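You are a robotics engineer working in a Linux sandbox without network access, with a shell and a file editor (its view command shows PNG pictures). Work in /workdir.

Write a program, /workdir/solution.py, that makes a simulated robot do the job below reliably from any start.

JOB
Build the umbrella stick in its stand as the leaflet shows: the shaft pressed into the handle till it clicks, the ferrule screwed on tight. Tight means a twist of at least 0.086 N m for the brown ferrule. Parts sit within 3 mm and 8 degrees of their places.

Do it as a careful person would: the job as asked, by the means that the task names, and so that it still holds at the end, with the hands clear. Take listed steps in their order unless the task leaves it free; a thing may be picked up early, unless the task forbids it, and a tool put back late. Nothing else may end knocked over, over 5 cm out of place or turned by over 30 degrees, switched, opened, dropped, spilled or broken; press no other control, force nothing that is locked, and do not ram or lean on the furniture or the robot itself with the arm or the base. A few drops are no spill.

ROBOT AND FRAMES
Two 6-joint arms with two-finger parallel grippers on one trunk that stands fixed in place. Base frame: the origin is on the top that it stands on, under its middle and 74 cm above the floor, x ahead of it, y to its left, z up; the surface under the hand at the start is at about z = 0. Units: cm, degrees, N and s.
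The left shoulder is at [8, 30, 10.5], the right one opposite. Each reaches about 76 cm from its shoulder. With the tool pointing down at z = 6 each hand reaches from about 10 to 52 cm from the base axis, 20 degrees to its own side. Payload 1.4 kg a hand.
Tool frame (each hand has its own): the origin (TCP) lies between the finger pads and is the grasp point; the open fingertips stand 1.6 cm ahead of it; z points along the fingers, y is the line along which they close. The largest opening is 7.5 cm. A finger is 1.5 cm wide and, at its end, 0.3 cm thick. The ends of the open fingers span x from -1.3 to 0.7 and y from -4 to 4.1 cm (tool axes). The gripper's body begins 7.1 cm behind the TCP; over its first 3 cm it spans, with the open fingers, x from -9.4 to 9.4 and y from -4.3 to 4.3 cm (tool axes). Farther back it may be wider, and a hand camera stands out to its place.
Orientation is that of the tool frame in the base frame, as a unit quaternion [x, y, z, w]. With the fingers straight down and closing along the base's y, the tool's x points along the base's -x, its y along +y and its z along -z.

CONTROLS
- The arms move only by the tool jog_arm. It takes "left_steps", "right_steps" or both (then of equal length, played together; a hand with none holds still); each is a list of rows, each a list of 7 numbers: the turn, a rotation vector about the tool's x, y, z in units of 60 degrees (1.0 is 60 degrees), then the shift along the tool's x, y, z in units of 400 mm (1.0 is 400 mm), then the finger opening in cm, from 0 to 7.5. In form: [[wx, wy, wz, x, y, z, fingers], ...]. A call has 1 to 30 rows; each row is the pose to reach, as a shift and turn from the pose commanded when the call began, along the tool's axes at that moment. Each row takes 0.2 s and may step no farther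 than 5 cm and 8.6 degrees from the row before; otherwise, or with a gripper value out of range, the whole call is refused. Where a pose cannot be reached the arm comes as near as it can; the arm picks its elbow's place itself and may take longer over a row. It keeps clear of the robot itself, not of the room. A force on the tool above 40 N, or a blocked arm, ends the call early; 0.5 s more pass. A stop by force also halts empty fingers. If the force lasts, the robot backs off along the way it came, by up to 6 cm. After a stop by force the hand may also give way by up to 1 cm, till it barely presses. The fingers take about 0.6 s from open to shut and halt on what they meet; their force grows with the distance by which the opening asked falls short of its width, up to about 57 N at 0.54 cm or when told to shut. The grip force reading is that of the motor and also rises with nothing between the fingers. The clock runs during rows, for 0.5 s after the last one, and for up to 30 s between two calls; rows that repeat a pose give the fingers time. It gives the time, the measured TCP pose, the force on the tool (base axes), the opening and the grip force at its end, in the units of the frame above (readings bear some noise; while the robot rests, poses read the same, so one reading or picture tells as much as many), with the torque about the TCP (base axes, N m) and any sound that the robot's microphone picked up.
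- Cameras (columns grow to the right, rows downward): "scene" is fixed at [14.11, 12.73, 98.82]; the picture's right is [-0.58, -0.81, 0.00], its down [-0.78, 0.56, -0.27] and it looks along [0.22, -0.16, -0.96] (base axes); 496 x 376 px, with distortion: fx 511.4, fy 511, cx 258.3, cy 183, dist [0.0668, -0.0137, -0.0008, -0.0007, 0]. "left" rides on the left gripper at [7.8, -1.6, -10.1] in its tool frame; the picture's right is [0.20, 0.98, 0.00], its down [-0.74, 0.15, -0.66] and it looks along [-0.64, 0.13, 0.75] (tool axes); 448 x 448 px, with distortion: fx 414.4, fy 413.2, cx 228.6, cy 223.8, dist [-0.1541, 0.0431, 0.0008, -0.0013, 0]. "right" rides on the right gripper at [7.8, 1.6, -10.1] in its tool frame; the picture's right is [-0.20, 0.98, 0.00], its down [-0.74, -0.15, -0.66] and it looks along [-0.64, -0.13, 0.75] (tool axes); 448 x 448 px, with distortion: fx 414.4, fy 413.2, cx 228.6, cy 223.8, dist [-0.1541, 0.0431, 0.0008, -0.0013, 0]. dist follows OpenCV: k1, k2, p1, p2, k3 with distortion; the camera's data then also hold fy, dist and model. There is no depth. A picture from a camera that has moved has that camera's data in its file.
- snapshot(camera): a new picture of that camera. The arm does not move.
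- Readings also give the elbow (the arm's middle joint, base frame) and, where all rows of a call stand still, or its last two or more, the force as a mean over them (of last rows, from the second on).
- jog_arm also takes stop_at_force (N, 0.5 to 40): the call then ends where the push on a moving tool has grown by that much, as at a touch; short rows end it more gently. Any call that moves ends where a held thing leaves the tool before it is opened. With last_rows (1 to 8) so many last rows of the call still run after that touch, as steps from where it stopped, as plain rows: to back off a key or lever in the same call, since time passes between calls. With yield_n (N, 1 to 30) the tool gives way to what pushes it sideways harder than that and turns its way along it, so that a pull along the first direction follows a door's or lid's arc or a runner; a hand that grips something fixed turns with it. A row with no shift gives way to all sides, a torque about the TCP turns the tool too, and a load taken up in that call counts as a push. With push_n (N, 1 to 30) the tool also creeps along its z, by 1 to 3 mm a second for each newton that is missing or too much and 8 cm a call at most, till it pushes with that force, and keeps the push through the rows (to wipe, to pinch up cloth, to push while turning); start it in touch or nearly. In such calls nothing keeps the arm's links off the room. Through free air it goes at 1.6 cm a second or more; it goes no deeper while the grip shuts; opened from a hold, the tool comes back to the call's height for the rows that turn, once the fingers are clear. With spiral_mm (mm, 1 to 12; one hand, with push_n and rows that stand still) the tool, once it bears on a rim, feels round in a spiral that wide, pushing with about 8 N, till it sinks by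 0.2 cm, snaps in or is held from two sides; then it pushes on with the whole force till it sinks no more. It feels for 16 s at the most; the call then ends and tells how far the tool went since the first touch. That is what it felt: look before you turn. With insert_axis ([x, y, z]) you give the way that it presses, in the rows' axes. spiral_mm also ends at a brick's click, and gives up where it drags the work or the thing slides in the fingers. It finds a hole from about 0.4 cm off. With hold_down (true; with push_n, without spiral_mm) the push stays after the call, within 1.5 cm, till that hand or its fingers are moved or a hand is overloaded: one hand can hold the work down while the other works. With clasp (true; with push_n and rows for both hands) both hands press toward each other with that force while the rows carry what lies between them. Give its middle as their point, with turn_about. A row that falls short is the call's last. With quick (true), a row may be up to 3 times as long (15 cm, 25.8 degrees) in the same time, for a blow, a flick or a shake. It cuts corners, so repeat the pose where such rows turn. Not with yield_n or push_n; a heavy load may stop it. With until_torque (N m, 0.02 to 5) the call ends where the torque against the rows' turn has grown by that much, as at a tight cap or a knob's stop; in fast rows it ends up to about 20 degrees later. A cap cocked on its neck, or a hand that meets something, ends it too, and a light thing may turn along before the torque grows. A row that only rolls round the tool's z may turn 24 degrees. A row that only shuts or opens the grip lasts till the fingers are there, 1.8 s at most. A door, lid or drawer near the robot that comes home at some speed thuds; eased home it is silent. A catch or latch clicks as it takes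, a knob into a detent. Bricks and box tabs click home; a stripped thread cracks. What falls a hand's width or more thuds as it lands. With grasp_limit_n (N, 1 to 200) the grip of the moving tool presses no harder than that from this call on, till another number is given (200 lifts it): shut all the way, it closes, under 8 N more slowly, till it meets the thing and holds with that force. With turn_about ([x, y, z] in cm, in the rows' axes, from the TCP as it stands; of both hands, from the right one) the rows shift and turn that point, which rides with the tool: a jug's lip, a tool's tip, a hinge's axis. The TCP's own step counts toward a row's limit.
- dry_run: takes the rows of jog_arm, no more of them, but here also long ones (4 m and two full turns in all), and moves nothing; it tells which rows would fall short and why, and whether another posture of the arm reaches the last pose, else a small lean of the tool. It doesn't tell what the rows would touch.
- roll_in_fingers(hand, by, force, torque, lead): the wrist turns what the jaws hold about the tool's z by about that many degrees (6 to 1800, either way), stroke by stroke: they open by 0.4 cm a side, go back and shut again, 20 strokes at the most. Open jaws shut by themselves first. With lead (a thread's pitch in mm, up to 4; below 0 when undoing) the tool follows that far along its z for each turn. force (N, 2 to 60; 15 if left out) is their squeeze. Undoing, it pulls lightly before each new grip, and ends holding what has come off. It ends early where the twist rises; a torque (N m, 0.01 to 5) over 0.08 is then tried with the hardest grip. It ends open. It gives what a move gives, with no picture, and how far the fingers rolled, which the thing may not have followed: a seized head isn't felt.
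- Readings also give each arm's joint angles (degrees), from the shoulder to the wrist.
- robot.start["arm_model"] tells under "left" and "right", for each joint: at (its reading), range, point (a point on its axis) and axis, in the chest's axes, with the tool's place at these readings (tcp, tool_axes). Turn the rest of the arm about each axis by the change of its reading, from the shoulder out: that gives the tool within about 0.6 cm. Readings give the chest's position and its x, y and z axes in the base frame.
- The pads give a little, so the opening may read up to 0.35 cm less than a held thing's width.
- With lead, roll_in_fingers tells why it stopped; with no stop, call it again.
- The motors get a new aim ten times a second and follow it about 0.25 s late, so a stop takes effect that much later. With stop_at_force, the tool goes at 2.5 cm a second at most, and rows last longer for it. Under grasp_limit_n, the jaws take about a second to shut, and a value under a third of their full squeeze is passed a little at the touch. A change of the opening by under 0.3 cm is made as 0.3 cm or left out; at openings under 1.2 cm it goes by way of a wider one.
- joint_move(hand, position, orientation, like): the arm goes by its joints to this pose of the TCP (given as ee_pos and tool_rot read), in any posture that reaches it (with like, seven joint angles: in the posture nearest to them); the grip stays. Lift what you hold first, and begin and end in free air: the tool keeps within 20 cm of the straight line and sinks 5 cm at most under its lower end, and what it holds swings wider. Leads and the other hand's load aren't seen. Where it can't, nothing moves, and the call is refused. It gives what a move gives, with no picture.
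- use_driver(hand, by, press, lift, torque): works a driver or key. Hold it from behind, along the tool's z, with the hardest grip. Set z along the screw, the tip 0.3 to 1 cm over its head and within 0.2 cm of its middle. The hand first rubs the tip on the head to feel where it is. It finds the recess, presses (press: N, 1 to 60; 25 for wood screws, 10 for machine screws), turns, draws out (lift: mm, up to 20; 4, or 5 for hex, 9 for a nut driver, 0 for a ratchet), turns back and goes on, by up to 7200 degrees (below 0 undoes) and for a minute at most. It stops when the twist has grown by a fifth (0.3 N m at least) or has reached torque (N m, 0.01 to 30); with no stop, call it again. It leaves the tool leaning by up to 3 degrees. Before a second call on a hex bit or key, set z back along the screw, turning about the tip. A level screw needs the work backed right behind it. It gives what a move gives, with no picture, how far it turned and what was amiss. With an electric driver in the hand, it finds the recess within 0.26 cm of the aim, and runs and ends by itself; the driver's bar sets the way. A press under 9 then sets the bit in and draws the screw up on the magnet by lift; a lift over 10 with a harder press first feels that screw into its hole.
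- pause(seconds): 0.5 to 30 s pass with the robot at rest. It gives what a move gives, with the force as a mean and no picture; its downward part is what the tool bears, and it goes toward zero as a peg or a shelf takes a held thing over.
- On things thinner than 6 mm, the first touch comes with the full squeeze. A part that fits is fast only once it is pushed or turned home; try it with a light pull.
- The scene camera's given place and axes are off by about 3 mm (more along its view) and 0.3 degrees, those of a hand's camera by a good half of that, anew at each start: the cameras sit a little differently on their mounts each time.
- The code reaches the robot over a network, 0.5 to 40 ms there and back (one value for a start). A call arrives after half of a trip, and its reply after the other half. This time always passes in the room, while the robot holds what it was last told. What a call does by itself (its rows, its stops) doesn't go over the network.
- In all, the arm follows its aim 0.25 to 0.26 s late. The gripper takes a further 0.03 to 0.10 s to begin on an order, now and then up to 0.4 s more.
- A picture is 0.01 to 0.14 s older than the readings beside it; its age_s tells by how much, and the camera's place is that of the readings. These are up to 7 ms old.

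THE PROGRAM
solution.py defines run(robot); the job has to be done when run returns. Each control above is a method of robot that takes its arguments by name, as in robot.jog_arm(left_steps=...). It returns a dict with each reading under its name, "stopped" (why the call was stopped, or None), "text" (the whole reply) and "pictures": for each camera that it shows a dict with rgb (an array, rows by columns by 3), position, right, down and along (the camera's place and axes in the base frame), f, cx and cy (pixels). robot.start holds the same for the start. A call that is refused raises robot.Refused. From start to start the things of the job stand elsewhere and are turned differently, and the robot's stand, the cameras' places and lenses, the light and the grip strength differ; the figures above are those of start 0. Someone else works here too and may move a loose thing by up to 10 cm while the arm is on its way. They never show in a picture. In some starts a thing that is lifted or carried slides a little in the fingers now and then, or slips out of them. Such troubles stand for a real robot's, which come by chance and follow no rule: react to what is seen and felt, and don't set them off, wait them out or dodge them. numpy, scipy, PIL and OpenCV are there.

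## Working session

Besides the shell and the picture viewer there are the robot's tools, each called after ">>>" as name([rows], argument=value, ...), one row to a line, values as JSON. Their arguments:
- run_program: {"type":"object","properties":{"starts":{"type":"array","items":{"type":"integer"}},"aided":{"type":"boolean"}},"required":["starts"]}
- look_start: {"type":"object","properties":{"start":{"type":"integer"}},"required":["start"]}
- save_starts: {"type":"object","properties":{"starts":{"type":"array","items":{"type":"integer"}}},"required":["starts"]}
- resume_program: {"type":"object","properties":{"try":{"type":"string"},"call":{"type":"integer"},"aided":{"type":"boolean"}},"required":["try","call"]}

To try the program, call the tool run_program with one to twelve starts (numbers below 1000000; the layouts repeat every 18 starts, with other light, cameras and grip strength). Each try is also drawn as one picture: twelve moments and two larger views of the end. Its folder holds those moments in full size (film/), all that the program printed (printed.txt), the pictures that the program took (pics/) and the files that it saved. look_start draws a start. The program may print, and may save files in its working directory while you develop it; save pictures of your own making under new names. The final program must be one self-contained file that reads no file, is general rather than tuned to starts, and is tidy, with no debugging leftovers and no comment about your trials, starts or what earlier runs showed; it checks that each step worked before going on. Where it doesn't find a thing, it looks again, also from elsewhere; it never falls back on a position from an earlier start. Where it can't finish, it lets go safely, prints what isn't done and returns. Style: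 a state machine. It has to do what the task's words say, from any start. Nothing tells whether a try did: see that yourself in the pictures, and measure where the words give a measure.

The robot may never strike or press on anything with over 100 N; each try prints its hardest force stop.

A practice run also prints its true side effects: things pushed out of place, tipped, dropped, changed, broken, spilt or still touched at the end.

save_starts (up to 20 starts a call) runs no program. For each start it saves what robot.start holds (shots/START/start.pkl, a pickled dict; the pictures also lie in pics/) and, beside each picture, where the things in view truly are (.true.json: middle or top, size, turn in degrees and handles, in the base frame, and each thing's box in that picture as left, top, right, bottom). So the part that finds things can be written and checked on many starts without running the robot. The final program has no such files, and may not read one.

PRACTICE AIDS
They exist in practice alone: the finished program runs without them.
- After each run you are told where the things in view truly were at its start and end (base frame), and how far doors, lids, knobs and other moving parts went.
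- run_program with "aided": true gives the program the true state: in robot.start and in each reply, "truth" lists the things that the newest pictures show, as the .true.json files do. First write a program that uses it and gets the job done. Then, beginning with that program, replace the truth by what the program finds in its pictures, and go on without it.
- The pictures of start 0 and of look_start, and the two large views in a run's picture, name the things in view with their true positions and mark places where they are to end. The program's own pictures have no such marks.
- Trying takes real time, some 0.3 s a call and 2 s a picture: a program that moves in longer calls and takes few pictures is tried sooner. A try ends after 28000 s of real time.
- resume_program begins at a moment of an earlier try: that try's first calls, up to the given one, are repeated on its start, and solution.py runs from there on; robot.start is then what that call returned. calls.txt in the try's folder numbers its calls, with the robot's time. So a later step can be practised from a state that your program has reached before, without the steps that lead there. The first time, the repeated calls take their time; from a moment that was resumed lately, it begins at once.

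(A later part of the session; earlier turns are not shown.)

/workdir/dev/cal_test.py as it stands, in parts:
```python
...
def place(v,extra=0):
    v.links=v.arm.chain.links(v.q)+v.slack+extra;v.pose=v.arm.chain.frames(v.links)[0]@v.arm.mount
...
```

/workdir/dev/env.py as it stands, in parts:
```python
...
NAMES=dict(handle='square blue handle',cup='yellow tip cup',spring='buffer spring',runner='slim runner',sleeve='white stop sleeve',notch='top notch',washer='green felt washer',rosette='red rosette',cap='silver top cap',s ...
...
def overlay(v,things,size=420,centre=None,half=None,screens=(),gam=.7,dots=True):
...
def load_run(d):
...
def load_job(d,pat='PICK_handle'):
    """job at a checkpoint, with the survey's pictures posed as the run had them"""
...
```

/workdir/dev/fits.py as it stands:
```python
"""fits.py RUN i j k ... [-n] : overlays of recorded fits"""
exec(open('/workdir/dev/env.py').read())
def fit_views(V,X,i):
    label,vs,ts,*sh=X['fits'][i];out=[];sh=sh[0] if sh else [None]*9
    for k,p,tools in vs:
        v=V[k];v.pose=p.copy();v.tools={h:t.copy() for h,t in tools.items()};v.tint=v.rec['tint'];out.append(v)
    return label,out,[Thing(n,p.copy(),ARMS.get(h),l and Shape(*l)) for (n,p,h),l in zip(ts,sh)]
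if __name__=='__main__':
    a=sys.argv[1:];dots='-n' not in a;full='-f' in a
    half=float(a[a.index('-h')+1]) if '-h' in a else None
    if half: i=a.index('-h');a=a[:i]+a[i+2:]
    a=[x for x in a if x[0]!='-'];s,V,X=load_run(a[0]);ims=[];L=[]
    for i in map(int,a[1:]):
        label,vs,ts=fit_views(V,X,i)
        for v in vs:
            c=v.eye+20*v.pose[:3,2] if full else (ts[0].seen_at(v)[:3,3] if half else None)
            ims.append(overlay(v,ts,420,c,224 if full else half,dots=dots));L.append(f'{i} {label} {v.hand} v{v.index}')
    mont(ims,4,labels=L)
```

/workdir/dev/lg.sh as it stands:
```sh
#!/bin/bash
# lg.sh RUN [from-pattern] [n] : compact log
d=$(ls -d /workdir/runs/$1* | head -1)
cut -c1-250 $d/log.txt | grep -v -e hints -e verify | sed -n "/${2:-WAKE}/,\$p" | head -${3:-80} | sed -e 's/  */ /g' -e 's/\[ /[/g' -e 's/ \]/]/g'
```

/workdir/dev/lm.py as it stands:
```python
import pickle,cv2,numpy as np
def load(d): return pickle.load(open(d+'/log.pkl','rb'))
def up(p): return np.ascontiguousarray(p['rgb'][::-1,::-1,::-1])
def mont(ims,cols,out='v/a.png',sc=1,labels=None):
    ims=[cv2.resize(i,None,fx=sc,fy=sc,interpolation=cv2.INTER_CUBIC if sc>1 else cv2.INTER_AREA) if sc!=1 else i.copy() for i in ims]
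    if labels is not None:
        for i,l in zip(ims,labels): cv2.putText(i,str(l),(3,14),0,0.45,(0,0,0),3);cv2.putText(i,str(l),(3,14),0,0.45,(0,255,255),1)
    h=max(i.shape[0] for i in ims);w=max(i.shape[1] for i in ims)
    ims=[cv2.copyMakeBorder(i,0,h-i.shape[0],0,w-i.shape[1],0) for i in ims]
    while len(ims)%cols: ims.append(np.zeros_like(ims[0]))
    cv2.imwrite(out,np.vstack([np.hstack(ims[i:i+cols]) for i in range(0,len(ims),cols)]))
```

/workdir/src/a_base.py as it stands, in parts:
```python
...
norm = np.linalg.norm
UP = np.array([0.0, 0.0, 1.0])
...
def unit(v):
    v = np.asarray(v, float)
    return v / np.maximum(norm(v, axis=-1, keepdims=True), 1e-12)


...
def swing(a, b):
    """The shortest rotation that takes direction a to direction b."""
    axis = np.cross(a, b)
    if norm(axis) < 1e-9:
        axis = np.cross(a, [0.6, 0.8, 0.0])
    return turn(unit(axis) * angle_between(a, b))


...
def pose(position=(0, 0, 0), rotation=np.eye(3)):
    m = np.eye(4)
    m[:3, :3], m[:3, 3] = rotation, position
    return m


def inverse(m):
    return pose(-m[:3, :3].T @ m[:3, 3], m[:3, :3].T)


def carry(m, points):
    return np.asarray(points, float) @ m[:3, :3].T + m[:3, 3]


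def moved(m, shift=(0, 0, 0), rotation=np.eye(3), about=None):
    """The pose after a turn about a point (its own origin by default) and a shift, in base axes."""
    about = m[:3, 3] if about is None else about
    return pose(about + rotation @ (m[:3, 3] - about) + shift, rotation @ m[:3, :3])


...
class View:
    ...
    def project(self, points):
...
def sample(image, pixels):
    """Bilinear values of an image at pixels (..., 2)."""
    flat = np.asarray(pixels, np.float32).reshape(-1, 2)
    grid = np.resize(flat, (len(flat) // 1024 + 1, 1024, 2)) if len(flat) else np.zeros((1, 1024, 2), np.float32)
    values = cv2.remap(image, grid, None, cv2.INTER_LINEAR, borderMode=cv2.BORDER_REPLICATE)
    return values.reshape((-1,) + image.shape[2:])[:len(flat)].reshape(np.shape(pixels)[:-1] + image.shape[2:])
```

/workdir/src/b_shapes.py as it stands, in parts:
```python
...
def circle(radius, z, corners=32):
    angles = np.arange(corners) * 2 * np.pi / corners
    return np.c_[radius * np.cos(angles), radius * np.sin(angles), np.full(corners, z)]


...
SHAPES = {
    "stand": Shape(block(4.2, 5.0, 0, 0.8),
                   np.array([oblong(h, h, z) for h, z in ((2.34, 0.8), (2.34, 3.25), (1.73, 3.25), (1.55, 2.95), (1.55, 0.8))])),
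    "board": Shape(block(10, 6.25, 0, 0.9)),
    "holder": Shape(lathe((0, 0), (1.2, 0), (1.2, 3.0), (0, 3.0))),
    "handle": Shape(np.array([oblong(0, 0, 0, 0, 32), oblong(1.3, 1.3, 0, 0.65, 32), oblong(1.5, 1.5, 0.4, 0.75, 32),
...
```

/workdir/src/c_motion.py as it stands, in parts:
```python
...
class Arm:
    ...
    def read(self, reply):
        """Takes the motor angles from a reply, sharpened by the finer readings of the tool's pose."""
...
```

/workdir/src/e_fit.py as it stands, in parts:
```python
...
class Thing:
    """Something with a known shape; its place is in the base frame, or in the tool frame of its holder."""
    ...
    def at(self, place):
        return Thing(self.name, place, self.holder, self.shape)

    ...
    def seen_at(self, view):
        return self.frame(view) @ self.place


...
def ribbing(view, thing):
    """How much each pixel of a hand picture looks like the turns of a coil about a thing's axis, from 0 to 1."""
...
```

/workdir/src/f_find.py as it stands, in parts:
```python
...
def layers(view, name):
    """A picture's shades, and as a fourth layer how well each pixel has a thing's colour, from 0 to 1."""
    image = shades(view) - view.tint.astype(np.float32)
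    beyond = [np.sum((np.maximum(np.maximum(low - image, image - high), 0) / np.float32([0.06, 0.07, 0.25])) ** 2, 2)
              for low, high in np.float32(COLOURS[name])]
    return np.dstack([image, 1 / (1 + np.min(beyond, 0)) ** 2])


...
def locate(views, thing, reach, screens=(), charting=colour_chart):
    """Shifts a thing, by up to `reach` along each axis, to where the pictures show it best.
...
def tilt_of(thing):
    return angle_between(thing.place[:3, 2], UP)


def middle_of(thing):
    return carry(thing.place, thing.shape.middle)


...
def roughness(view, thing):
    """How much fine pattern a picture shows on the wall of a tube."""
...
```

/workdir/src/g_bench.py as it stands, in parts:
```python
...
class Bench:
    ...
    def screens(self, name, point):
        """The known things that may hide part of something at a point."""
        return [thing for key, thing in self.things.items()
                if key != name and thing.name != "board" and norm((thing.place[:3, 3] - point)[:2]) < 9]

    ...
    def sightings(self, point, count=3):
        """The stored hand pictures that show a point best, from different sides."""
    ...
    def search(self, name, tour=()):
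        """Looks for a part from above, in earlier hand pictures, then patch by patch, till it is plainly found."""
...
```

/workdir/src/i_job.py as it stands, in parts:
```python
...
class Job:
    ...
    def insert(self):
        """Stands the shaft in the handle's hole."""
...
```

```bash
cd /workdir; bash dev/lg.sh 031_start362 "PICK runner" 60 | grep -v "REPLY None" | cut -c1-200
```

```text
[286 473s] == PICK runner
[286 473s] grasp left True 7.5 lean 38 world 38 az -70 open 4.0 [21.87 -12.13 -0.08]
[291 484s] glance 41 0.62 [-0.42 -0.29 0.11] [0. -0. -0.23] <22.1 -11.7 2.2 t0 y56>
[294 487s] glance 42 0.62 [0.02 0.03 -0.02] [0. 0. 0.8] <22.1 -11.7 2.2 t0 y56>
[302 497s] gripped 2.18 11.3
[304 500s] lifted 43 2.18 0.59 <22.0 -11.7 6.6 t1 y55>
[304 500s] == THREAD runner
[308 508s] measure 44 [0.47 0.66 0.6] held [-0.18 -0.07 0.17] -0.3 target [-0.19 -0.15 -0.17] [-0.1 0.] rel [0.52 -0.17 23.67] tilt 0.3 <35.4 4.4 25.9 t0 y83>
[311 512s] measure 45 [0.47 0.53 0.62 0.4 0.49 0.35 0.4 0.27 0.36] held [-0.02 0. 0.03] -0.0 target [0.06 -0.02 0.02] [-0.1 0.1] rel [0.01 0. 21.76] tilt 0.4 <35.0 4.5 24.0 t0 y83>
[311 512s] settle 0 1.5
[316 515s] measure 46 [0.47 0.55 0.62 0.42 0.47 0.34 0.41 0.26 0.36] held [-0.01 0.01 0.02] 0.1 target [0.17 0.12 -0.09] [-0.5 0.7] rel [-0.2 -0.03 21.71] tilt 1.6 <34.8 4.5 23.9 t1 y83>
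[316 515s] settle 0 1.6
[324 521s] measure 47 [0.47 0.52 0.63 0.43 0.51 0.34 0.41 0.25 0.37] held [0.03 -0. -0.04] 0.0 target [0.32 -0.38 0.03] [-0.9 1.4] rel [-0.44 0.5 21.66] tilt 1.3 <35.0 4.7 23.8 t1 y84>
[324 521s] settle 0 5.2
[327 523s] measure 48 [0.48 0.52 0.64 0.44 0.48 0.34 0.42 0.28 0.37] held [0.11 -0.02 -0.12] 0.6 target [0.24 -0.13 -0.36] [-1.1 1.8] rel [-0.48 0.3 22.06] tilt 1.3 <35.3 4.4 23.8 t2 y84>
[327 523s] settle 0 3.1
[335 532s] settle 8 2.5
[337 532s] measure 49 [0.51 0.65 0.6 0.45 0.45 0.36 0.41 0.27 0.34] held [-0.11 0.01 0.12] -0.6 target [0.09 -0.07 -0.11] [-0.8 1.8] rel [0.06 -0.07 21.89] tilt 0.5 <35.8 4.1 23.5 t3 y84>
[337 532s] settle 0 1.8
[345 539s] settle 8 5.7
[346 541s] sank 1.39 dq [0.01 1.03 -0.2 -2.2 0.09 0.01] [-3.2 2.9 2.1]
[348 541s] measure 50 [0.57 0.52 0.58 0.42 0.49 0.36 0.43 0.38 0.38] held [0.01 0. -0.03] -0.2 target [0.39 -0.52 -0.51] [-0.6 1.6] rel [0.67 -0.43 22.3] tilt 2.7 <36.8 3.2 23.5 t4 y84>
[348 541s] enter 0 depth -0.97 beside 0.79
[351 544s] measure 51 [0.51 0.46 0.58 0.41 0.48 0.33 0.4 0.28 0.33] held [-0.02 0.01 0.03] -0.0 target [0.59 -0.38 -0.5] [-0.9 2.1] rel [-0.62 0.28 22.55] tilt 0.2 <35.7 4.1 23.7 t2 y84>
[351 544s] settle 0 3.9
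[359 556s] settle 8 7.0
[362 559s] measure 52 [0.49 0.52 0.6 0.45 0.48 0.37 0.41 0.29 0.33] held [0.09 -0.02 -0.09] 0.5 target [0.08 -0.11 -0.31] [-0.7 1.9] rel [-0.36 0.22 24.1] tilt 0.1 <36.1 4.0 24.9 t2 y84>
[362 559s] settle 0 8.4
[370 569s] settle 8 1.5
[372 569s] measure 53 [0.56 0.57 0.56 0.44 0.49 0.38 0.45 0.33 0.39] held [0.09 -0.01 -0.09] 0.6 target [0.34 -0.25 -0.49] [-1. 2.] rel [-0.66 0.42 22.24] tilt 1.6 <36.4 3.8 22.5 t2 y84>
[372 569s] settle 0 4.9
[379 575s] measure 54 [0.54 0.66 0.55] held [-0.04 0.01 0.05] -0.2 target [0.12 -0.05 -0.34] [-0.7 2.5] rel [-0.19 0.08 21.9] tilt 1.0 <36.9 3.4 21.9 t2 y84>
[380 577s] sank 1.42 dq [0. 2.41 0.02 0.02 -0. 0.01] [-0.5 0.8 -1.1]
[382 577s] measure 55 [0.51 0.6 0.55 0.43 0.45 0.37 0.41 0.35 0.39] held [0.13 -0.04 -0.14] 0.8 target [0.34 -0.07 -0.1] [-0.9 2.8] rel [-0.44 0.06 20.39] tilt 4.3 <37.2 3.1 20.2 t1 y84>
[382 577s] enter 1 depth 0.94 beside 0.45
[385 580s] measure 56 [0.5 0.62 0.55 0.42 0.46 0.34 0.42 0.36 0.39] held [-0.08 0.02 0.09] -0.4 target [-0.04 0.05 -0.06] [-0.6 2.8] rel [0.08 -0.19 21.72] tilt 0.3 <37.1 3.2 21.7 t4 y84>
[385 580s] settle 0 2.4
[392 585s] measure 57 [0.52 0.63 0.55 0.42 0.44 0.36 0.44 0.36 0.42] held [-0.07 0.02 0.08] -0.3 target [0.05 -0.04 0.24] [-0.4 3.] rel [-0.03 -0.03 21.39] tilt 0.8 <37.0 3.3 21.6 t3 y84>
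[393 587s] sank 0.91 dq [0.01 1.18 -0.02 -0.01 -0.01 0.01] [-1. 0.2 0.4]
[395 587s] measure 58 [0.52 0.56 0.52 0.42 0.45 0.34 0.41 0.35 0.35] held [-0.07 0.01 0.07] -0.5 target [0.1 -0.06 -0.23] [-0.4 3.1] rel [0.07 -0.11 20.85] tilt 1.2 <37.1 3.2 20.8 t2 y84>
[395 587s] enter 2 depth 0.48 beside 0.13
[396 592s] lowered 18.60 for 18.82 [-0.03 0.01]
[397 594s] lowered 17.67 for 17.90 [0.01 0.02]
[399 594s] measure 59 [0.5 0.45 0.55 0.42 0.48 0.35 0.39 0.31 0.42] held [0.11 -0.01 -0.13] 0.1 target [0.8 -0.21 -0.07] [-0.3 2.9] rel [-0.93 0.3 17.79] tilt 0.5 <37.0 3.3 17.9 t3 y84>
[399 594s] settle 0 17.9
[406 600s] measure 60 [0.48 0.62 0.57 0.47 0.51 0.37 0.52 0.36 0.45] held [-0.02 -0.01 0.] -0.3 target [0.1 -0.1 -0.17] [-0.3 2.9] rel [-0.13 0.12 17.81] tilt 0.7 <37.9 3.0 17.7 t4 y85>
[406 600s] settle 0 2.3
[411 603s] measure 61 [0.51 0.67 0.53] held [0.06 -0.01 -0.05] 0.8 target [0.03 0.03 -0.07] [-0.3 2.8] rel [-0.13 0.04 17.68] tilt 0.7 <38.0 2.9 17.5 t3 y85>
[411 603s] settle 0 1.6
[415 605s] measure 62 [0.46 0.65 0.57] held [-0.05 0.01 0.04] -0.7 target [0.03 -0.08 0.01] [-0.3 2.9] rel [-0. 0.03 17.73] tilt 0.4 <38.1 2.9 17.6 t3 y84>
[416 607s] sank 1.28 dq [0.02 2.14 -0.07 0.1 0.03 -0.01] [-2.1 2.1 -0.9]
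[418 607s] measure 63 [0.33 0.49 0.46 0.37 0.46 0.27 0.38 0.34 0.32] held [0.19 -0.05 -0.21] 1.0 target [-0.18 0.33 -0.33] [-0.1 3.3] rel [0.06 -0.21 16.61] tilt 2.8 <38.2 2.7 16.1 t2 y85>
[418 607s] enter 0 depth 0.69 beside 0.22
[419 612s] lowered 14.34 for 14.50 [0.11 0.13]
[420 614s] lowered 12.73 for 12.54 [0.35 -0.1]
[421 617s] lowered 12.66 for 10.93 [1.56 -1.14]
[423 617s] measure 64 [0.49 0.44 0.41 0.33 0.36 0.36 0.36 0.34 0.33] held [-0.07 0.03 0.11] 0.2 target [-0.17 -0.86 -0.04] [-0.1 3.1] rel [1.83 -0.32 12.72] tilt 4.3 <39.8 1.5 12.6 t8 y85>
[426 624s] lowered 12.45 for 11.90 [0.6 -0.35]
[427 626s] lowered 12.35 for 11.25 [1.13 -0.81]
[429 626s] measure 65 [0.54 0.62 0.48 0.45 0.4 0.32 0.41 0.28 0.4] held [0.01 0.01 -0.03] -0.5 target [-0.35 0.21 -0.14] [-0.1 3.1] rel [1.47 -0.99 12.5] tilt 3.8 <39.3 1.9 12.3 t7 y85>
```

```bash
cd /workdir; OMP_NUM_THREADS=1 python dev/fits.py 031_start362 45 46 47 49 -h 130 | head
```

```text
(no output)
```

View /workdir/v/a.png

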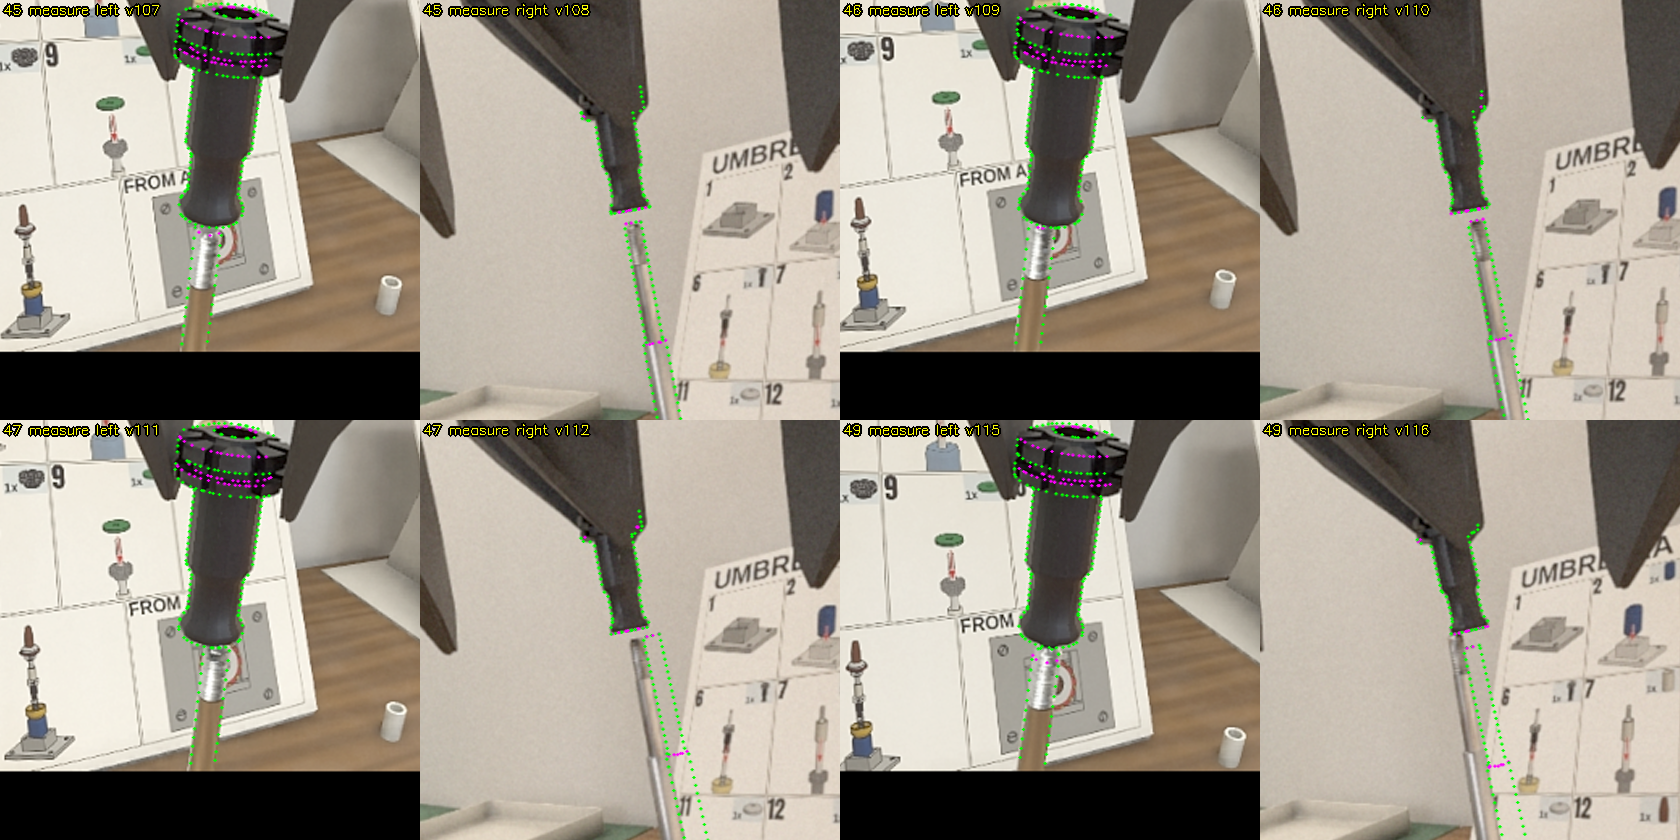

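```bash
cd /workdir; cat > /tmp/d362.py <<'E'
exec(open('/workdir/dev/env.py').read())
from fits import fit_views
import fits
s,V,X=fits.load_run('031_start362')
F=fits
lab,v45,t45=F.fit_views(V,X,45);good=t45[1].place.copy()
for i in (44,45,46,47,48):
    lab,vs,ts=F.fit_views(V,X,i);held,target=ts
    target.shape.middle=UP*21.5
    out=[]
    d=unit((carry(good,UP*21)-vs[0].eye)*[1,1,0])
    for k in np.arange(-.3,1.01,.1):
        t=target.at(moved(good,d*k))
        out.append([F.locate([v],t.at(t.place),(.05,.05,.1),[held],F.edge_chart)[0] for v in vs])
    print(i,d,'\n',np.array(out).T, [F.locate([v],target.at(target.place),(.02,.02,.02),[held],F.edge_chart)[0] for v in vs])
E
OMP_NUM_THREADS=1 python /tmp/d362.py | head -30
```

```text
44 [ 0.83 -0.56 -0.  ] 
 [[0.69 0.71 0.73 0.75 0.72 0.62 0.58 0.61 0.64 0.67 0.6  0.62 0.6  0.62]
 [0.3  0.54 0.64 0.66 0.59 0.4  0.39 0.35 0.32 0.3  0.28 0.23 0.2  0.18]] [np.float64(0.7552247047424316), np.float64(0.670796275138855)]
45 [ 0.83 -0.56 -0.  ] 
 [[0.74 0.72 0.73 0.73 0.71 0.74 0.72 0.73 0.73 0.72 0.73 0.72 0.72 0.74]
 [0.3  0.42 0.63 0.67 0.63 0.51 0.38 0.37 0.32 0.29 0.27 0.23 0.21 0.16]] [np.float64(0.7170419096946716), np.float64(0.6661828756332397)]
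46 [ 0.83 -0.56 -0.  ] 
 [[0.44 0.48 0.47 0.45 0.44 0.44 0.43 0.43 0.43 0.44 0.45 0.41 0.42 0.4 ]
 [0.3  0.34 0.59 0.67 0.67 0.57 0.38 0.35 0.31 0.3  0.29 0.26 0.21 0.18]] [np.float64(0.73305743932724), np.float64(0.6599910855293274)]
47 [ 0.83 -0.56 -0.  ] 
 [[0.77 0.77 0.76 0.77 0.77 0.77 0.77 0.79 0.78 0.77 0.77 0.77 0.76 0.75]
 [0.29 0.48 0.65 0.68 0.62 0.45 0.38 0.36 0.31 0.29 0.27 0.23 0.22 0.18]] [np.float64(0.7816594839096069), np.float64(0.30378133058547974)]
48 [ 0.83 -0.55 -0.  ] 
 [[0.71 0.72 0.75 0.74 0.75 0.76 0.75 0.75 0.76 0.76 0.74 0.73 0.74 0.74]
 [0.61 0.67 0.66 0.56 0.39 0.39 0.34 0.31 0.31 0.27 0.23 0.19 0.18 0.21]] [np.float64(0.7893401384353638), np.float64(0.19666190445423126)]
```

```bash
cd /workdir; cat > dev/drift_stats.py <<'E'
import sys;sys.path.insert(0,'/workdir/dev')
from fits import *
from multiprocessing import Pool
def one(d):
    s,V,X=load_run(d);out=[];first={}
    for i,f in enumerate(X['fits']):
        if f[0]!='measure': continue
        lab,vs,(held,target)=fit_views(V,X,i)
        z=carry(inverse(target.place),held.seen_at(vs[0])[:3,3])[2];target.shape.middle=UP*z
        sc=[locate([v],target.at(target.place),(.02,.02,.02),[held],edge_chart)[0] for v in vs]
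        hs=[locate([v],held.at(held.place),(.02,.02,.02),[target],colour_chart if held.name=='spring' else edge_chart)[0] for v in vs]
        out.append((os.path.basename(d),i,held.name,vs[0].hand,vs[0].call,z,target.place,sc,hs,vs[0].eye,vs[1].eye))
    return out
if __name__=='__main__':
    runs=sorted(sum((glob.glob(f'/workdir/runs/{p}*') for p in sys.argv[1:]),[]))
    pickle.dump(sum(Pool(2).map(one,runs,1),[]),open('/tmp/drift.pkl','wb'))
E
time OMP_NUM_THREADS=1 timeout 570 python dev/drift_stats.py 030 031 2>&1 | tail -3
```

```text
real	1m42.520s
user	3m8.188s
sys	0m2.657s
```

```bash
cd /workdir; cat > /tmp/dr.py <<'E'
import pickle,numpy as np,collections
np.set_printoptions(precision=2,suppress=True,linewidth=170)
D=pickle.load(open('/tmp/drift.pkl','rb'))
by=collections.defaultdict(list)
for r in D: by[r[2]].append(r)
for n,R in by.items():
    R=[r for r in R if r[0] not in('031_start354',)]
    sc=np.array([r[7]+r[8] for r in R]);print(n,len(R),*[np.percentile(sc[:,k],[1,5,50]) for k in range(4)])
print()
G=collections.defaultdict(list)
for r in D: G[r[0],r[2]].append(r)
dr=[]
for k,R in G.items():
    P=[r[6][:3,3]+r[6][:3,2]*min(r[5],21.3) for r in R];P0=[R[0][6][:3,3]+R[0][6][:3,2]*min(r[5],21.3) for r in R]
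    d=np.linalg.norm(np.array(P)-P0,axis=1);t=np.degrees(np.arccos([r[6][2,2] for r in R]))
    dr.append((d.max(),t.max(),k,len(R),min(r[7][0] for r in R),min(r[7][1] for r in R)))
for x in sorted(dr,reverse=True)[:22]: print('%.2f %.1f'%x[:2],*x[2:4],'%.2f %.2f'%x[4:])
print(np.percentile([x[0] for x in dr],[50,90,95]))
E
python /tmp/dr.py
```

```text
handle 94 [0.53 0.56 0.69] [0.51 0.62 0.7 ] [0.52 0.57 0.68] [0.37 0.47 0.71]
shaft 124 [0.   0.   0.64] [0.39 0.4  0.45] [0.63 0.65 0.75] [0.56 0.58 0.67]
cup 175 [0.55 0.59 0.7 ] [0.65 0.67 0.74] [0.66 0.69 0.74] [0.71 0.72 0.8 ]
spring 185 [0.55 0.59 0.7 ] [0.65 0.67 0.74] [0.22 0.26 0.38] [0.31 0.36 0.5 ]
runner 208 [0.35 0.51 0.67] [0.22 0.32 0.75] [0.53 0.61 0.68] [0.04 0.71 0.82]
sleeve 169 [0.37 0.56 0.67] [0.4  0.59 0.7 ] [0.61 0.67 0.74] [0.52 0.64 0.74]
notch 140 [0.45 0.57 0.7 ] [0.41 0.56 0.71] [0.54 0.55 0.61] [0.   0.6  0.71]
washer 173 [0.46 0.55 0.62] [0.44 0.56 0.68] [0.43 0.61 0.71] [0.   0.   0.65]
rosette 96 [0.51 0.56 0.67] [0.51 0.56 0.67] [0.54 0.55 0.63] [0.63 0.64 0.73]
cap 88 [0.18 0.51 0.6 ] [0.5  0.53 0.69] [0.58 0.61 0.72] [0.49 0.54 0.68]
ferrule 95 [0.49 0.54 0.62] [0.49 0.52 0.65] [0.68 0.75 0.82] [0.68 0.72 0.79]

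4.69 3.3 ('031_start362', 'runner') 24 0.34 0.00
2.16 5.0 ('031_start354', 'spring') 17 0.47 0.27
1.57 2.1 ('030_start348', 'spring') 13 0.55 0.55
0.96 2.1 ('030_start350', 'washer') 24 0.53 0.56
0.84 1.8 ('031_start358', 'spring') 8 0.67 0.71
0.83 1.9 ('030_start349', 'runner') 11 0.39 0.48
0.78 1.9 ('030_start341', 'notch') 7 0.57 0.70
0.73 1.5 ('030_start346', 'spring') 8 0.66 0.66
0.72 1.3 ('031_start363', 'notch') 5 0.66 0.66
0.72 1.7 ('031_start355', 'notch') 14 0.61 0.63
0.68 1.2 ('031_start353', 'notch') 8 0.57 0.74
0.68 0.8 ('031_start357', 'notch') 5 0.72 0.59
0.67 1.0 ('030_start351', 'spring') 8 0.64 0.74
0.64 0.7 ('031_start357', 'shaft') 5 0.00 0.39
0.63 1.2 ('030_start345', 'notch') 8 0.61 0.63
0.63 0.6 ('031_start362', 'washer') 8 0.48 0.43
0.60 2.4 ('030_start344', 'washer') 6 0.56 0.74
0.60 2.3 ('030_start341', 'washer') 8 0.59 0.65
0.59 2.0 ('031_start360', 'notch') 9 0.69 0.67
0.59 1.5 ('031_start359', 'notch') 5 0.55 0.61
0.59 0.5 ('030_start350', 'runner') 8 0.00 0.60
0.59 0.7 ('031_start355', 'ferrule') 6 0.42 0.60
[0.25 0.57 0.67]
```

```bash
cd /workdir; cat runs/02[6-9]*/printed.txt runs/03*/printed.txt | grep -v "twist" | sed -e 's/row [0-9]*/row N/' | cut -c1-150 | sort | uniq -c | sort -rn | head -40; grep -l "let go on" runs/02[6-9]*/printed.txt runs/03*/printed.txt
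```

```text
     60 The umbrella stick is built.
     14 Survey: the shaft is not to be seen.
     14 Handle: no hand can get at it.
      6 Sleeve: no hand can get at it.
      6 Notch: it is not to be seen.
      5 Runner: it is no longer where it was.
      3 Spring: the fingers did not close on it.
      3 Spring: no hand can get at it.
      3 Shaft: no hand can get at it.
      3 Notch: it is no longer where it was.
      3 Not done: the handle is not on the stick; the shaft is not on the stick; the cup is not on the stick; the spring is not on the stick; the runner is no
      3 Handle: it is no longer where it was.
      3 Cap: it sits in the fingers so that it cannot be brought to the stand.
      2 Spring: it is not to be seen on the stand.
      2 Spring: it is no longer where it was.
      2 Sleeve: the fingers did not close on it.
      2 Sleeve: it is no longer where it was.
      2 Shaft: the fingers did not close on it.
      2 Ferrule: it is no longer where it was.
      2 Ferrule: a move ended early: stopped in row N (right hand): the held thing left the tool; the commanded pose is now the measured one.
      2 Cup: it is no longer where it was.
      2 Clearing the hands: a move ended early: stopped in row N (right hand): the arm was blocked; the commanded pose is now the measured one.
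      2 Cap: a straight move is out of reach.
      2 Cap: a move ended early: stopped in row N (right hand): the arm was blocked (hand on something outside); the commanded pose is now the measured one.
      1 Washer: it slipped out of the fingers.
      1 Washer: it is not to be seen on the stand.
      1 Washer: it is no longer where it was.
      1 Washer: a move ended early: stopped in row N (left hand): the held thing left the tool; the commanded pose is now the measured one.
      1 Spring: it slipped out of the fingers.
      1 Spring: it is not to be seen.
      1 Spring: a move ended early: stopped in row N (right hand): the held thing left the tool; the commanded pose is now the measured one.
      1 Spring: a move ended early: stopped in row N (right hand): the force on the tool passed its limit at 40 N (the readings are from after the stop); the 
      1 Sleeve: it is not where it was seen.
      1 Shaft: it sits in the fingers so that it cannot be brought to the stand.
      1 Shaft: it did not stay where it was put.
      1 Shaft: a move ended early: stopped in row N (right hand): the arm was blocked; the commanded pose is now the measured one.
      1 Rosette: a straight move is out of reach.
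      1 Notch: the fingers did not close on it.
      1 Notch: no hand can get at it.
      1 Notch: it is not where it was seen.
runs/031_start354/printed.txt
runs/031_start362/printed.txt
```

```bash
cd /workdir; cat > dev/ident_stats.py <<'E'
"""features of every verified candidate of the surveys, labelled by the truth"""
import sys,re;sys.path.insert(0,'/workdir/dev')
from env import *
from multiprocessing import Pool
def one(d):
    d=os.path.basename(d)
    try: job,s,V,X=load_job(d,'NEXT_None')
    except Exception as e: return []
    b=job.bench;T={}
    for v in V:
        if v.call>job.rig.calls: break
        for t in v.rec['truth'] or []: T[t['name']]=t
    allv=b.views;out=[];seen=[]
    for l in open(f'/workdir/runs/{d}/log.txt'):
        if '== NEXT' in l: break
        m=re.search(r'\[(\d+) \S+\]\s+verify (\w+) \[(.*?)\] \d (\S+) \[(.*?)\] \[(.*?)\]',l)
        if not m: continue
        call,name,point,score,mid,axis=int(m[1]),m[2],np.array(m[3].split(),float),float(m[4]),np.array(m[5].split(),float),unit(np.array(m[6].split(),float))
        if NAMES[name] not in T: continue
        true=norm(mid-T[NAMES[name]]['centre'])<1.6
        if not true and score<.2: continue
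        if any(n==name and norm(mid-p)<.5 and abs(score-q)<.03 for n,p,q in seen): continue
        seen.append((name,mid,score))
        what=[n for n in NAMES if NAMES[n] in T and norm(mid-T[NAMES[n]]['centre'])<1.8]
        b.views=[v for v in allv if v.call<=call];vs=b.sightings(point)
        if not vs: continue
        R=swing(UP,axis);t=Thing(name,pose(mid-R@SHAPES[name].middle,R))
        if name=='handle': t=b.things['handle'] if true else t
        scr=[x for x in b.screens(name,point) if norm(middle_of(x)-mid)>1.5]
        e=[locate([v],t.at(t.place),(.15,.15,.15),scr,edge_chart) for v in vs]
        crops=[overlay(v,[t],96,dots=False,gam=1) for v in vs]
        out.append(dict(run=d,call=call,name=name,true=true,what=what,score=score,edge=[x for x,u in e if u],tilt=tilt_of(t),dist=[norm(v.eye-mid) for v in vs],mid=mid,place=t.place,views=[v.index for v in vs],crops=crops))
    return out
if __name__=='__main__':
    runs=sorted(sum((glob.glob(f'/workdir/runs/{p}*') for p in sys.argv[1:]),[]))
    pickle.dump(sum(Pool(2).map(one,runs,1),[]),open('/tmp/ident.pkl','wb'))
E
time OMP_NUM_THREADS=1 timeout 570 python dev/ident_stats.py 026 027 028 029 030 031 2>&1 | tail -3
cat > /tmp/id.py <<'E'
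import pickle,numpy as np,collections
np.set_printoptions(precision=2,suppress=True,linewidth=170)
D=pickle.load(open('/tmp/ident.pkl','rb'))
for n in sorted({r['name'] for r in D}):
    R=[r for r in D if r['name']==n and r['true']]
    print(n,len(R),'score',np.sort([r['score'] for r in R])[[0,1,2,5,len(R)//2]],'edge',np.sort([np.mean(r['edge']) for r in R])[[0,1,2,5,len(R)//2]])
    F=sorted([r for r in D if r['name']==n and not r['true']],key=lambda r:-r['score'])
    print('    false',len(F),' '.join('%.2f/%.2f%s%s'%(r['score'],np.mean(r['edge'] or 0),'~'*(r['tilt']>20),''.join(w[:3] for w in r['what'])) for r in F[:12]))
E
python /tmp/id.py 2>&1 | cut -c1-220
```

```text
cap 72 score [0.32 0.37 0.42 0.54 0.67] edge [0.39 0.4  0.48 0.59 0.69]
Traceback (most recent call last):
  File "/tmp/id.py", line 8, in <module>
    print('    false',len(F),' '.join('%.2f/%.2f%s%s'%(r['score'],np.mean(r['edge'] or 0),'~'*(r['tilt']>20),''.join(w[:3] for w in r['what'])) for r in F[:12]))
                             ~~~~~~~~^^^^^^^^^^^^^^^^^^^^^^^^^^^^^^^^^^^^^^^^^^^^^^^^^^^^^^^^^^^^^^^^^^^^^^^^^^^^^^^^^^^^^^^^^^^^^^^^^^^^^^^^^^^^^^^^^^^^^^^^^^^
  File "/tmp/id.py", line 8, in <genexpr>
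    print('    false',len(F),' '.join('%.2f/%.2f%s%s'%(r['score'],np.mean(r['edge'] or 0),'~'*(r['tilt']>20),''.join(w[:3] for w in r['what'])) for r in F[:12]))
                                                                                          ~~~^^~~~~~~~~~~~~~
TypeError: can't multiply sequence by non-int of type 'numpy.bool'
real	1m29.615s
user	2m46.193s
sys	0m4.008s
```

```bash
cd /workdir; sed -i "s/'~'\*(r\['tilt'\]>20)/'~'*int(r['tilt']>20)/" /tmp/id.py; python /tmp/id.py 2>&1 | cut -c1-220
```

```text
cap 72 score [0.32 0.37 0.42 0.54 0.67] edge [0.39 0.4  0.48 0.59 0.69]
    false 23 0.41/0.50~ 0.41/0.35~ 0.40/0.49~ 0.39/0.61~ 0.38/0.33 0.37/0.55~ 0.36/0.39~ 0.36/0.51~ 0.36/0.34~ 0.35/0.58~ 0.35/0.44~sle 0.34/0.52~
cup 70 score [0.58 0.63 0.67 0.73 0.89] edge [0.68 0.69 0.73 0.74 0.79]
    false 2 0.32/0.54 0.26/0.55
ferrule 65 score [0.34 0.39 0.39 0.53 0.64] edge [0.46 0.47 0.49 0.51 0.64]
    false 7 0.68/0.69 0.66/0.79 0.66/0.64fer 0.65/0.66 0.64/0.69 0.63/0.60fer 0.43/0.46~fer
handle 65 score [0.09 0.49 0.49 0.53 0.61] edge [0.5  0.55 0.55 0.6  0.72]
    false 6 0.73/0.64 0.66/0.64 0.62/0.65 0.62/0.60 0.58/0.46~han 0.57/0.47~han
notch 65 score [0.52 0.52 0.58 0.6  0.66] edge [0.54 0.56 0.57 0.57 0.63]
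    false 28 0.71/0.70 0.67/0.67 0.67/0.65 0.66/0.68 0.39/0.35~ 0.32/0.50 0.32/0.37 0.32/0.20~ 0.29/0.28~ 0.29/0.40~ 0.28/0.28 0.27/0.29
rosette 64 score [0.23 0.61 0.64 0.75 0.88] edge [0.41 0.5  0.54 0.56 0.62]
    false 7 0.92/0.57ros 0.91/0.59ros 0.90/0.54ros 0.90/0.60 0.88/0.58ros 0.88/0.62ros 0.88/0.60ros
runner 69 score [0.43 0.44 0.48 0.58 0.69] edge [0.47 0.51 0.56 0.58 0.64]
    false 57 0.69/0.66 0.66/0.59 0.64/0.56 0.37/0.49~ 0.37/0.29~ 0.37/0.43~ 0.36/0.25~ 0.36/0.41~not 0.36/0.36~ 0.34/0.36~ 0.34/0.39~ 0.34/0.44~not
sleeve 63 score [0.14 0.2  0.49 0.57 0.81] edge [0.38 0.59 0.65 0.71 0.8 ]
    false 63 0.87/0.82 0.82/0.82 0.82/0.79 0.79/0.77 0.79/0.81 0.78/0.80 0.73/0.75 0.64/0.57~ 0.48/0.54~ 0.41/0.62~ 0.41/0.44~ 0.31/0.75spr
spring 64 score [0.52 0.55 0.56 0.6  0.78] edge [0.61 0.62 0.63 0.64 0.74]
    false 14 0.81/0.74 0.79/0.74 0.78/0.74 0.78/0.71 0.72/0.66~ 0.71/0.66~ 0.68/0.54~ 0.52/0.61~ 0.46/0.52~ 0.43/0.52~ 0.38/0.42sle 0.30/0.78sle
washer 71 score [0.36 0.36 0.49 0.77 0.85] edge [0.3  0.5  0.53 0.59 0.67]
    false 4 0.88/0.70was 0.40/0.49 0.22/0.43~ 0.21/0.52~
```

```bash
cd /workdir; cat > /tmp/id2.py <<'E'
import pickle,numpy as np,cv2,sys
sys.path.insert(0,'/workdir/dev')
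from lm import mont
D=pickle.load(open('/tmp/ident.pkl','rb'))
R=[r for r in D if r['name'] in('sleeve','spring') and ((not r['true'] and r['score']>.29) or (r['true'] and r['score']<.58))]
R.sort(key=lambda r:(r['name'],r['true'],-r['score']))
ims=[];L=[]
for r in R:
    c=(r['crops']+[np.zeros((96,96,3),np.uint8)]*3)[:3]
    ims.append(cv2.resize(np.hstack(c),None,fx=1.2,fy=1.2));L.append('%s %s %.2f %s'%(r['name'][:3],'T' if r['true'] else 'F',r['score'],r['run'][:3]+r['run'][9:]))
mont(ims,5,labels=L)
E
python /tmp/id2.py
```

```text
(no output)
```

View /workdir/v/a.png

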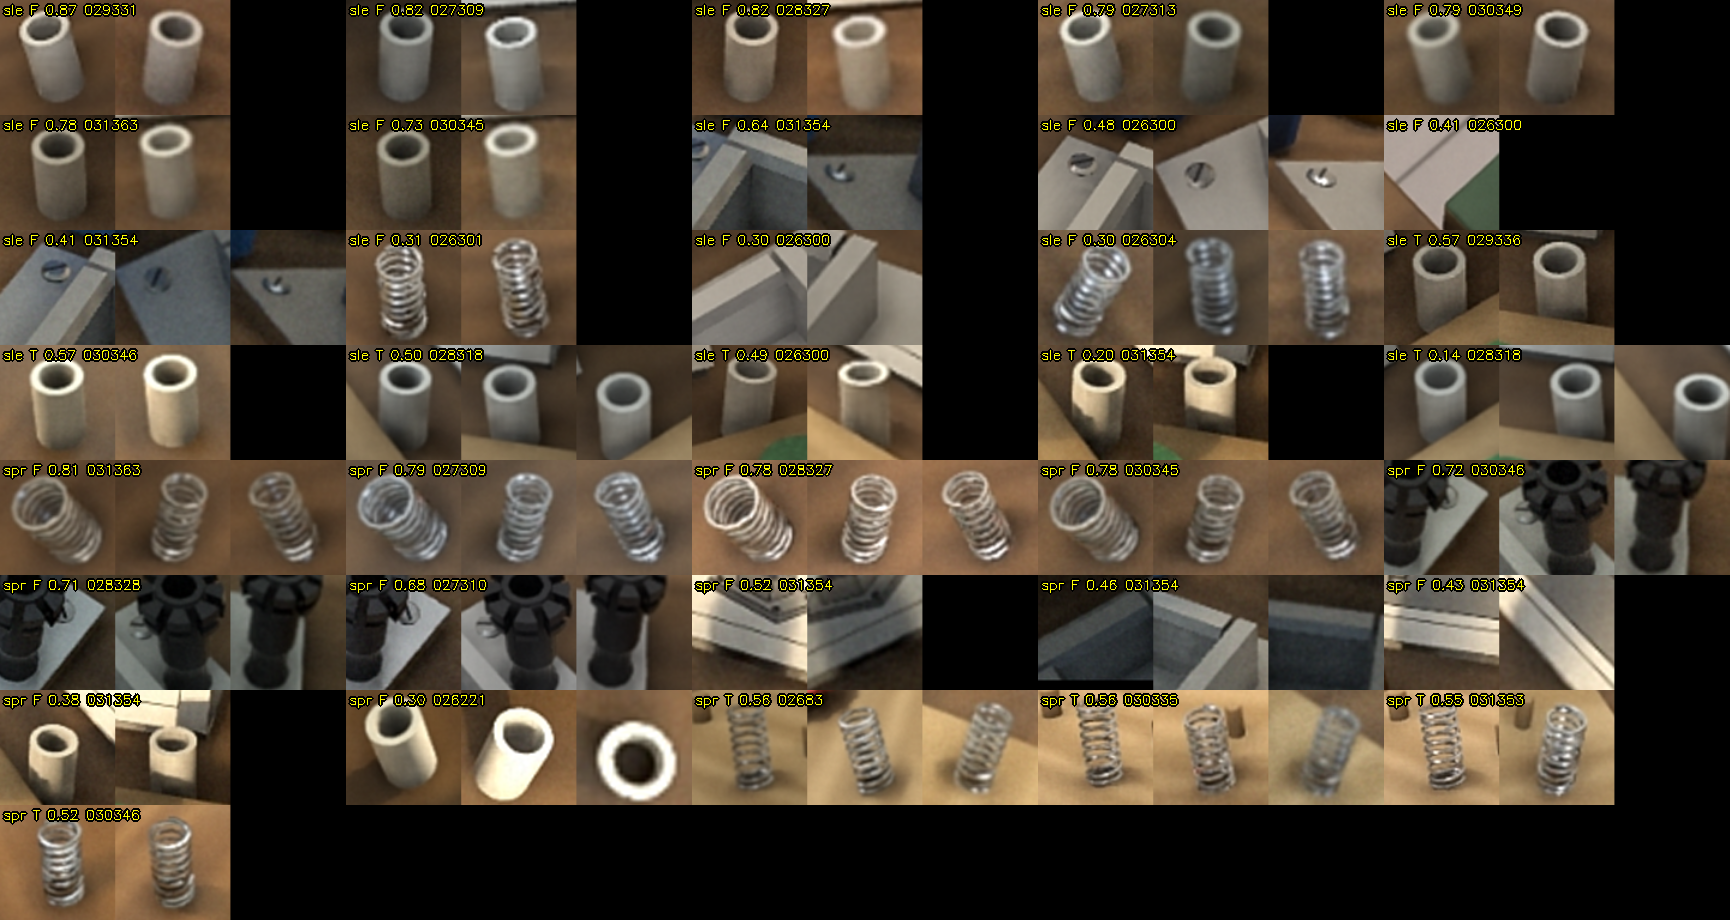

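```bash
cd /workdir; cat > dev/ident2.py <<'E'
import sys,re;sys.path.insert(0,'/workdir/dev')
from env import *
from multiprocessing import Pool
D=pickle.load(open('/tmp/ident.pkl','rb'))
def feats(view,thing):
    place, shape = thing.seen_at(view), thing.shape
    eye = carry(inverse(place), view.eye);out=[roughness(view,thing)]
    grey = np.log(view.rgb.astype(np.float32).mean(2) + 30)
    detail = cv2.GaussianBlur(grey, (0, 0), 0.7) - cv2.GaussianBlur(grey, (0, 0), 1.6)
    rb=ribbing(view,thing)
    ring=circle(shape.radius,0,36);ring=ring[unit(ring[:, :2]) @ unit(eye[:2]) > 0.6]
    if not len(ring): return [np.nan]*5
    wall=ring[:,None]+np.linspace(.1,.9,40)[:,None]*shape.height*UP
    px=view.project(carry(place,wall))
    prof=sample(cv2.GaussianBlur(grey,(0,0),.6),px)
    d=np.diff(prof,axis=1);zig=np.minimum(np.maximum(d,0).sum(1),np.maximum(-d,0).sum(1))
    out+=[sample(rb,px).mean(),np.median(zig),np.percentile(abs(sample(detail,px)),35)]
    pixels, ways = view.project(carry(thing.place, thing.shape.points)), circle(1, 0, 24)[:, :2]
    centre, gap = pixels.mean(0), 0.5 * view.focal[0] / norm(middle_of(thing) - view.eye) + 1
    out.append(sample(layers(view, thing.name), centre + ways * (((pixels - centre) @ ways.T).max(0) + gap)[:, None])[:, 3].mean())
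    return out
def one(run):
    job,s,V,X=load_job(run,'NEXT_None');out=[]
    for r in D:
        if r['run']==run and r['name'] in('sleeve','spring','cap','runner','notch'):
            t=Thing(r['name'],r['place']);out.append(dict(r,crops=None,f=np.array([feats(V[i],t) for i in r['views']])))
    return out
if __name__=='__main__':
    pickle.dump(sum(Pool(2).map(one,sorted({r['run'] for r in D}),1),[]),open('/tmp/ident2.pkl','wb'))
E
OMP_NUM_THREADS=1 timeout 570 python dev/ident2.py 2>&1 | tail -3
cat > /tmp/id3.py <<'E'
import pickle,numpy as np
np.set_printoptions(precision=3,suppress=True,linewidth=170)
D=pickle.load(open('/tmp/ident2.pkl','rb'))
for r in D:
    if not r['true'] and r['score']>.72 and r['tilt']<20: r['true']=True
    r['m']=np.nanmean(r['f'],0)
for k,nm in enumerate(['rough','ribbing','zig','q35']):
    a=np.sort([r['m'][k] for r in D if r['name']=='sleeve' and r['true']]+[r['m'][k] for r in D if r['name']=='spring' and r['what']==['sleeve']])
    b=np.sort([r['m'][k] for r in D if r['name']=='spring' and r['true']]+[r['m'][k] for r in D if r['name']=='sleeve' and r['what']==['spring']])
    print(nm,'sleeve',np.median(a).round(3),a[-7:],'spring',b[:6],np.median(b).round(3))
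for n in('sleeve','spring','cap','runner','notch'):
    print(n,'spill true',np.sort([r['m'][4] for r in D if r['name']==n and r['true']])[-6:],'\n   false',' '.join('%.2f/%.2f%s'%(r['score'],r['m'][4],'~'*int(r['tilt']>20)) for r in sorted(D,key=lambda r:-r['score']) if r['name']==n and not r['true'] and r['score']>.33))
E
python /tmp/id3.py 2>&1 | cut -c1-260
```

```text
rough sleeve 0.007 [0.012 0.012 0.026 0.033 0.034 0.079 0.091] spring [0.025 0.026 0.028 0.03  0.031 0.034] 0.047
ribbing sleeve 0.005 [0.037 0.064 0.071 0.088 0.114 0.115 0.203] spring [0.201 0.218 0.221 0.232 0.238 0.246] 0.426
zig sleeve 0.007 [0.034 0.258 0.312 0.34  0.353 0.741 1.173] spring [0.235 0.283 0.329 0.368 0.372 0.383] 0.763
q35 sleeve 0.005 [0.007 0.008 0.012 0.016 0.025 0.061 0.087] spring [0.018 0.02  0.02  0.021 0.021 0.021] 0.031
sleeve spill true [0.109 0.114 0.12  0.121 0.131 0.162] 
   false 0.64/0.40~ 0.48/0.44~ 0.41/0.46~ 0.41/0.42~
spring spill true [0.036 0.038 0.074 0.117 0.119 0.123] 
   false 0.72/0.31~ 0.71/0.26~ 0.68/0.32~ 0.52/0.60~ 0.46/0.35~ 0.43/0.64~ 0.38/0.27
cap spill true [0.052 0.055 0.075 0.076 0.196 0.254] 
   false 0.41/0.49~ 0.41/0.38~ 0.40/0.39~ 0.39/0.37~ 0.38/0.68 0.37/0.53~ 0.36/0.57~ 0.36/0.51~ 0.36/0.38~ 0.35/0.56~ 0.35/0.31~ 0.34/0.59~ 0.34/0.57~
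runner spill true [0.235 0.258 0.258 0.266 0.274 0.298] 
   false 0.69/0.09 0.66/0.18 0.64/0.05 0.37/0.07~ 0.37/0.08~ 0.37/0.05~ 0.36/0.06~ 0.36/0.04~ 0.36/0.10~ 0.34/0.45~ 0.34/0.03~ 0.34/0.01~ 0.34/0.02~ 0.34/0.03~ 0.34/0.08~
notch spill true [0.17  0.204 0.25  0.271 0.307 0.342] 
   false 0.71/0.03 0.67/0.03 0.67/0.09 0.66/0.08 0.39/0.50~
```

```bash
cd /workdir; rm -rf /tmp/src_bak_031; cp -r src /tmp/src_bak_031; cat dev/ed.py; cat dev/build.py; grep -n "open_table" src/*.py | cut -c1-170
```

```text
def sub(f,a,b,n=1):
    f='/workdir/src/'+f if '/' not in f else f;s=open(f).read();assert a in s,(f,a);open(f,'w').write(s.replace(a,b,n))
def cut(f,a,b,new=''):
    f='/workdir/src/'+f;s=open(f).read();i=s.index(a);j=s.index(b,i+1) if b else len(s);open(f,'w').write(s[:i]+new+s[j:]);return s[i:j]
"""build.py [final] [resume RUN PATTERN] [stop STATE NAME] [extra FILE]"""
import sys,glob,re,base64,zlib
a=sys.argv[1:];fs=sorted(glob.glob('/workdir/src/[a-x]_*.py'));s=''.join(open(f).read() for f in fs)
if 'final' in a:
    s=re.sub(r'[ ]*# DBG-BEGIN.*?# DBG-END\n','',s,flags=re.S);s=''.join(l for l in s.splitlines(True) if '#DBG' not in l)
else:
    s+=open('/workdir/src/y_debug.py').read()
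    if 'resume' in a:
        i=a.index('resume');d=glob.glob(f'/workdir/runs/{a[i+1]}*')[0];f=sorted(glob.glob(f'{d}/ck_*{a[i+2]}*.pkl'))[0]
        s+='RESUME = %r\n'%base64.b64encode(zlib.compress(open(f,'rb').read())).decode();print(d.split('/')[-1],f.split('/')[-1])
    if 'at' in a:
        import pickle;call=int(a[a.index('at')+1]);X=pickle.load(open(d+'/views.pkl','rb'))[2];A={}
        for k in sorted(X['aims']):
            if k<=call: A[X['aims'][k][0]]=X['aims'][k][1].tolist()
        F=[f for f in X['fits'] if pickle.load(open(d+'/views.pkl','rb'))[1][f[1][-1][0]]['call']<=call][-1]
        s+='AT = %r\n'%((call,A,[(n,p.tolist(),h) for n,p,h in F[2]]),)
    if 'stop' in a: i=a.index('stop');s+='STOP_AFTER = (%r, %r)\n'%(a[i+1],a[i+2])
    if 'extra' in a: s+=open(a[a.index('extra')+1]).read()
compile(s,'solution.py','exec');open('/workdir/solution.py','w').write(s)
src/g_bench.py:81:    def open_table(self, points, margin=0.0):
src/g_bench.py:197:            return np.all([points[:, 0] < 50, abs(points[:, 1]) < 32, self.open_table(points, 3.0), *apart], 0)
src/g_bench.py:296:                return self.open_table(points) & self.unclaimed(name, points) & in_sight(view, points)
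src/g_bench.py:373:        grid = grid[self.open_table(grid, 1.0) & (prism_distance(grid * [1, 1, 0], known).min(1) > 1.5)]
src/h_plan.py:153:        grid = grid[self.bench.open_table(grid, 5.0)]
```

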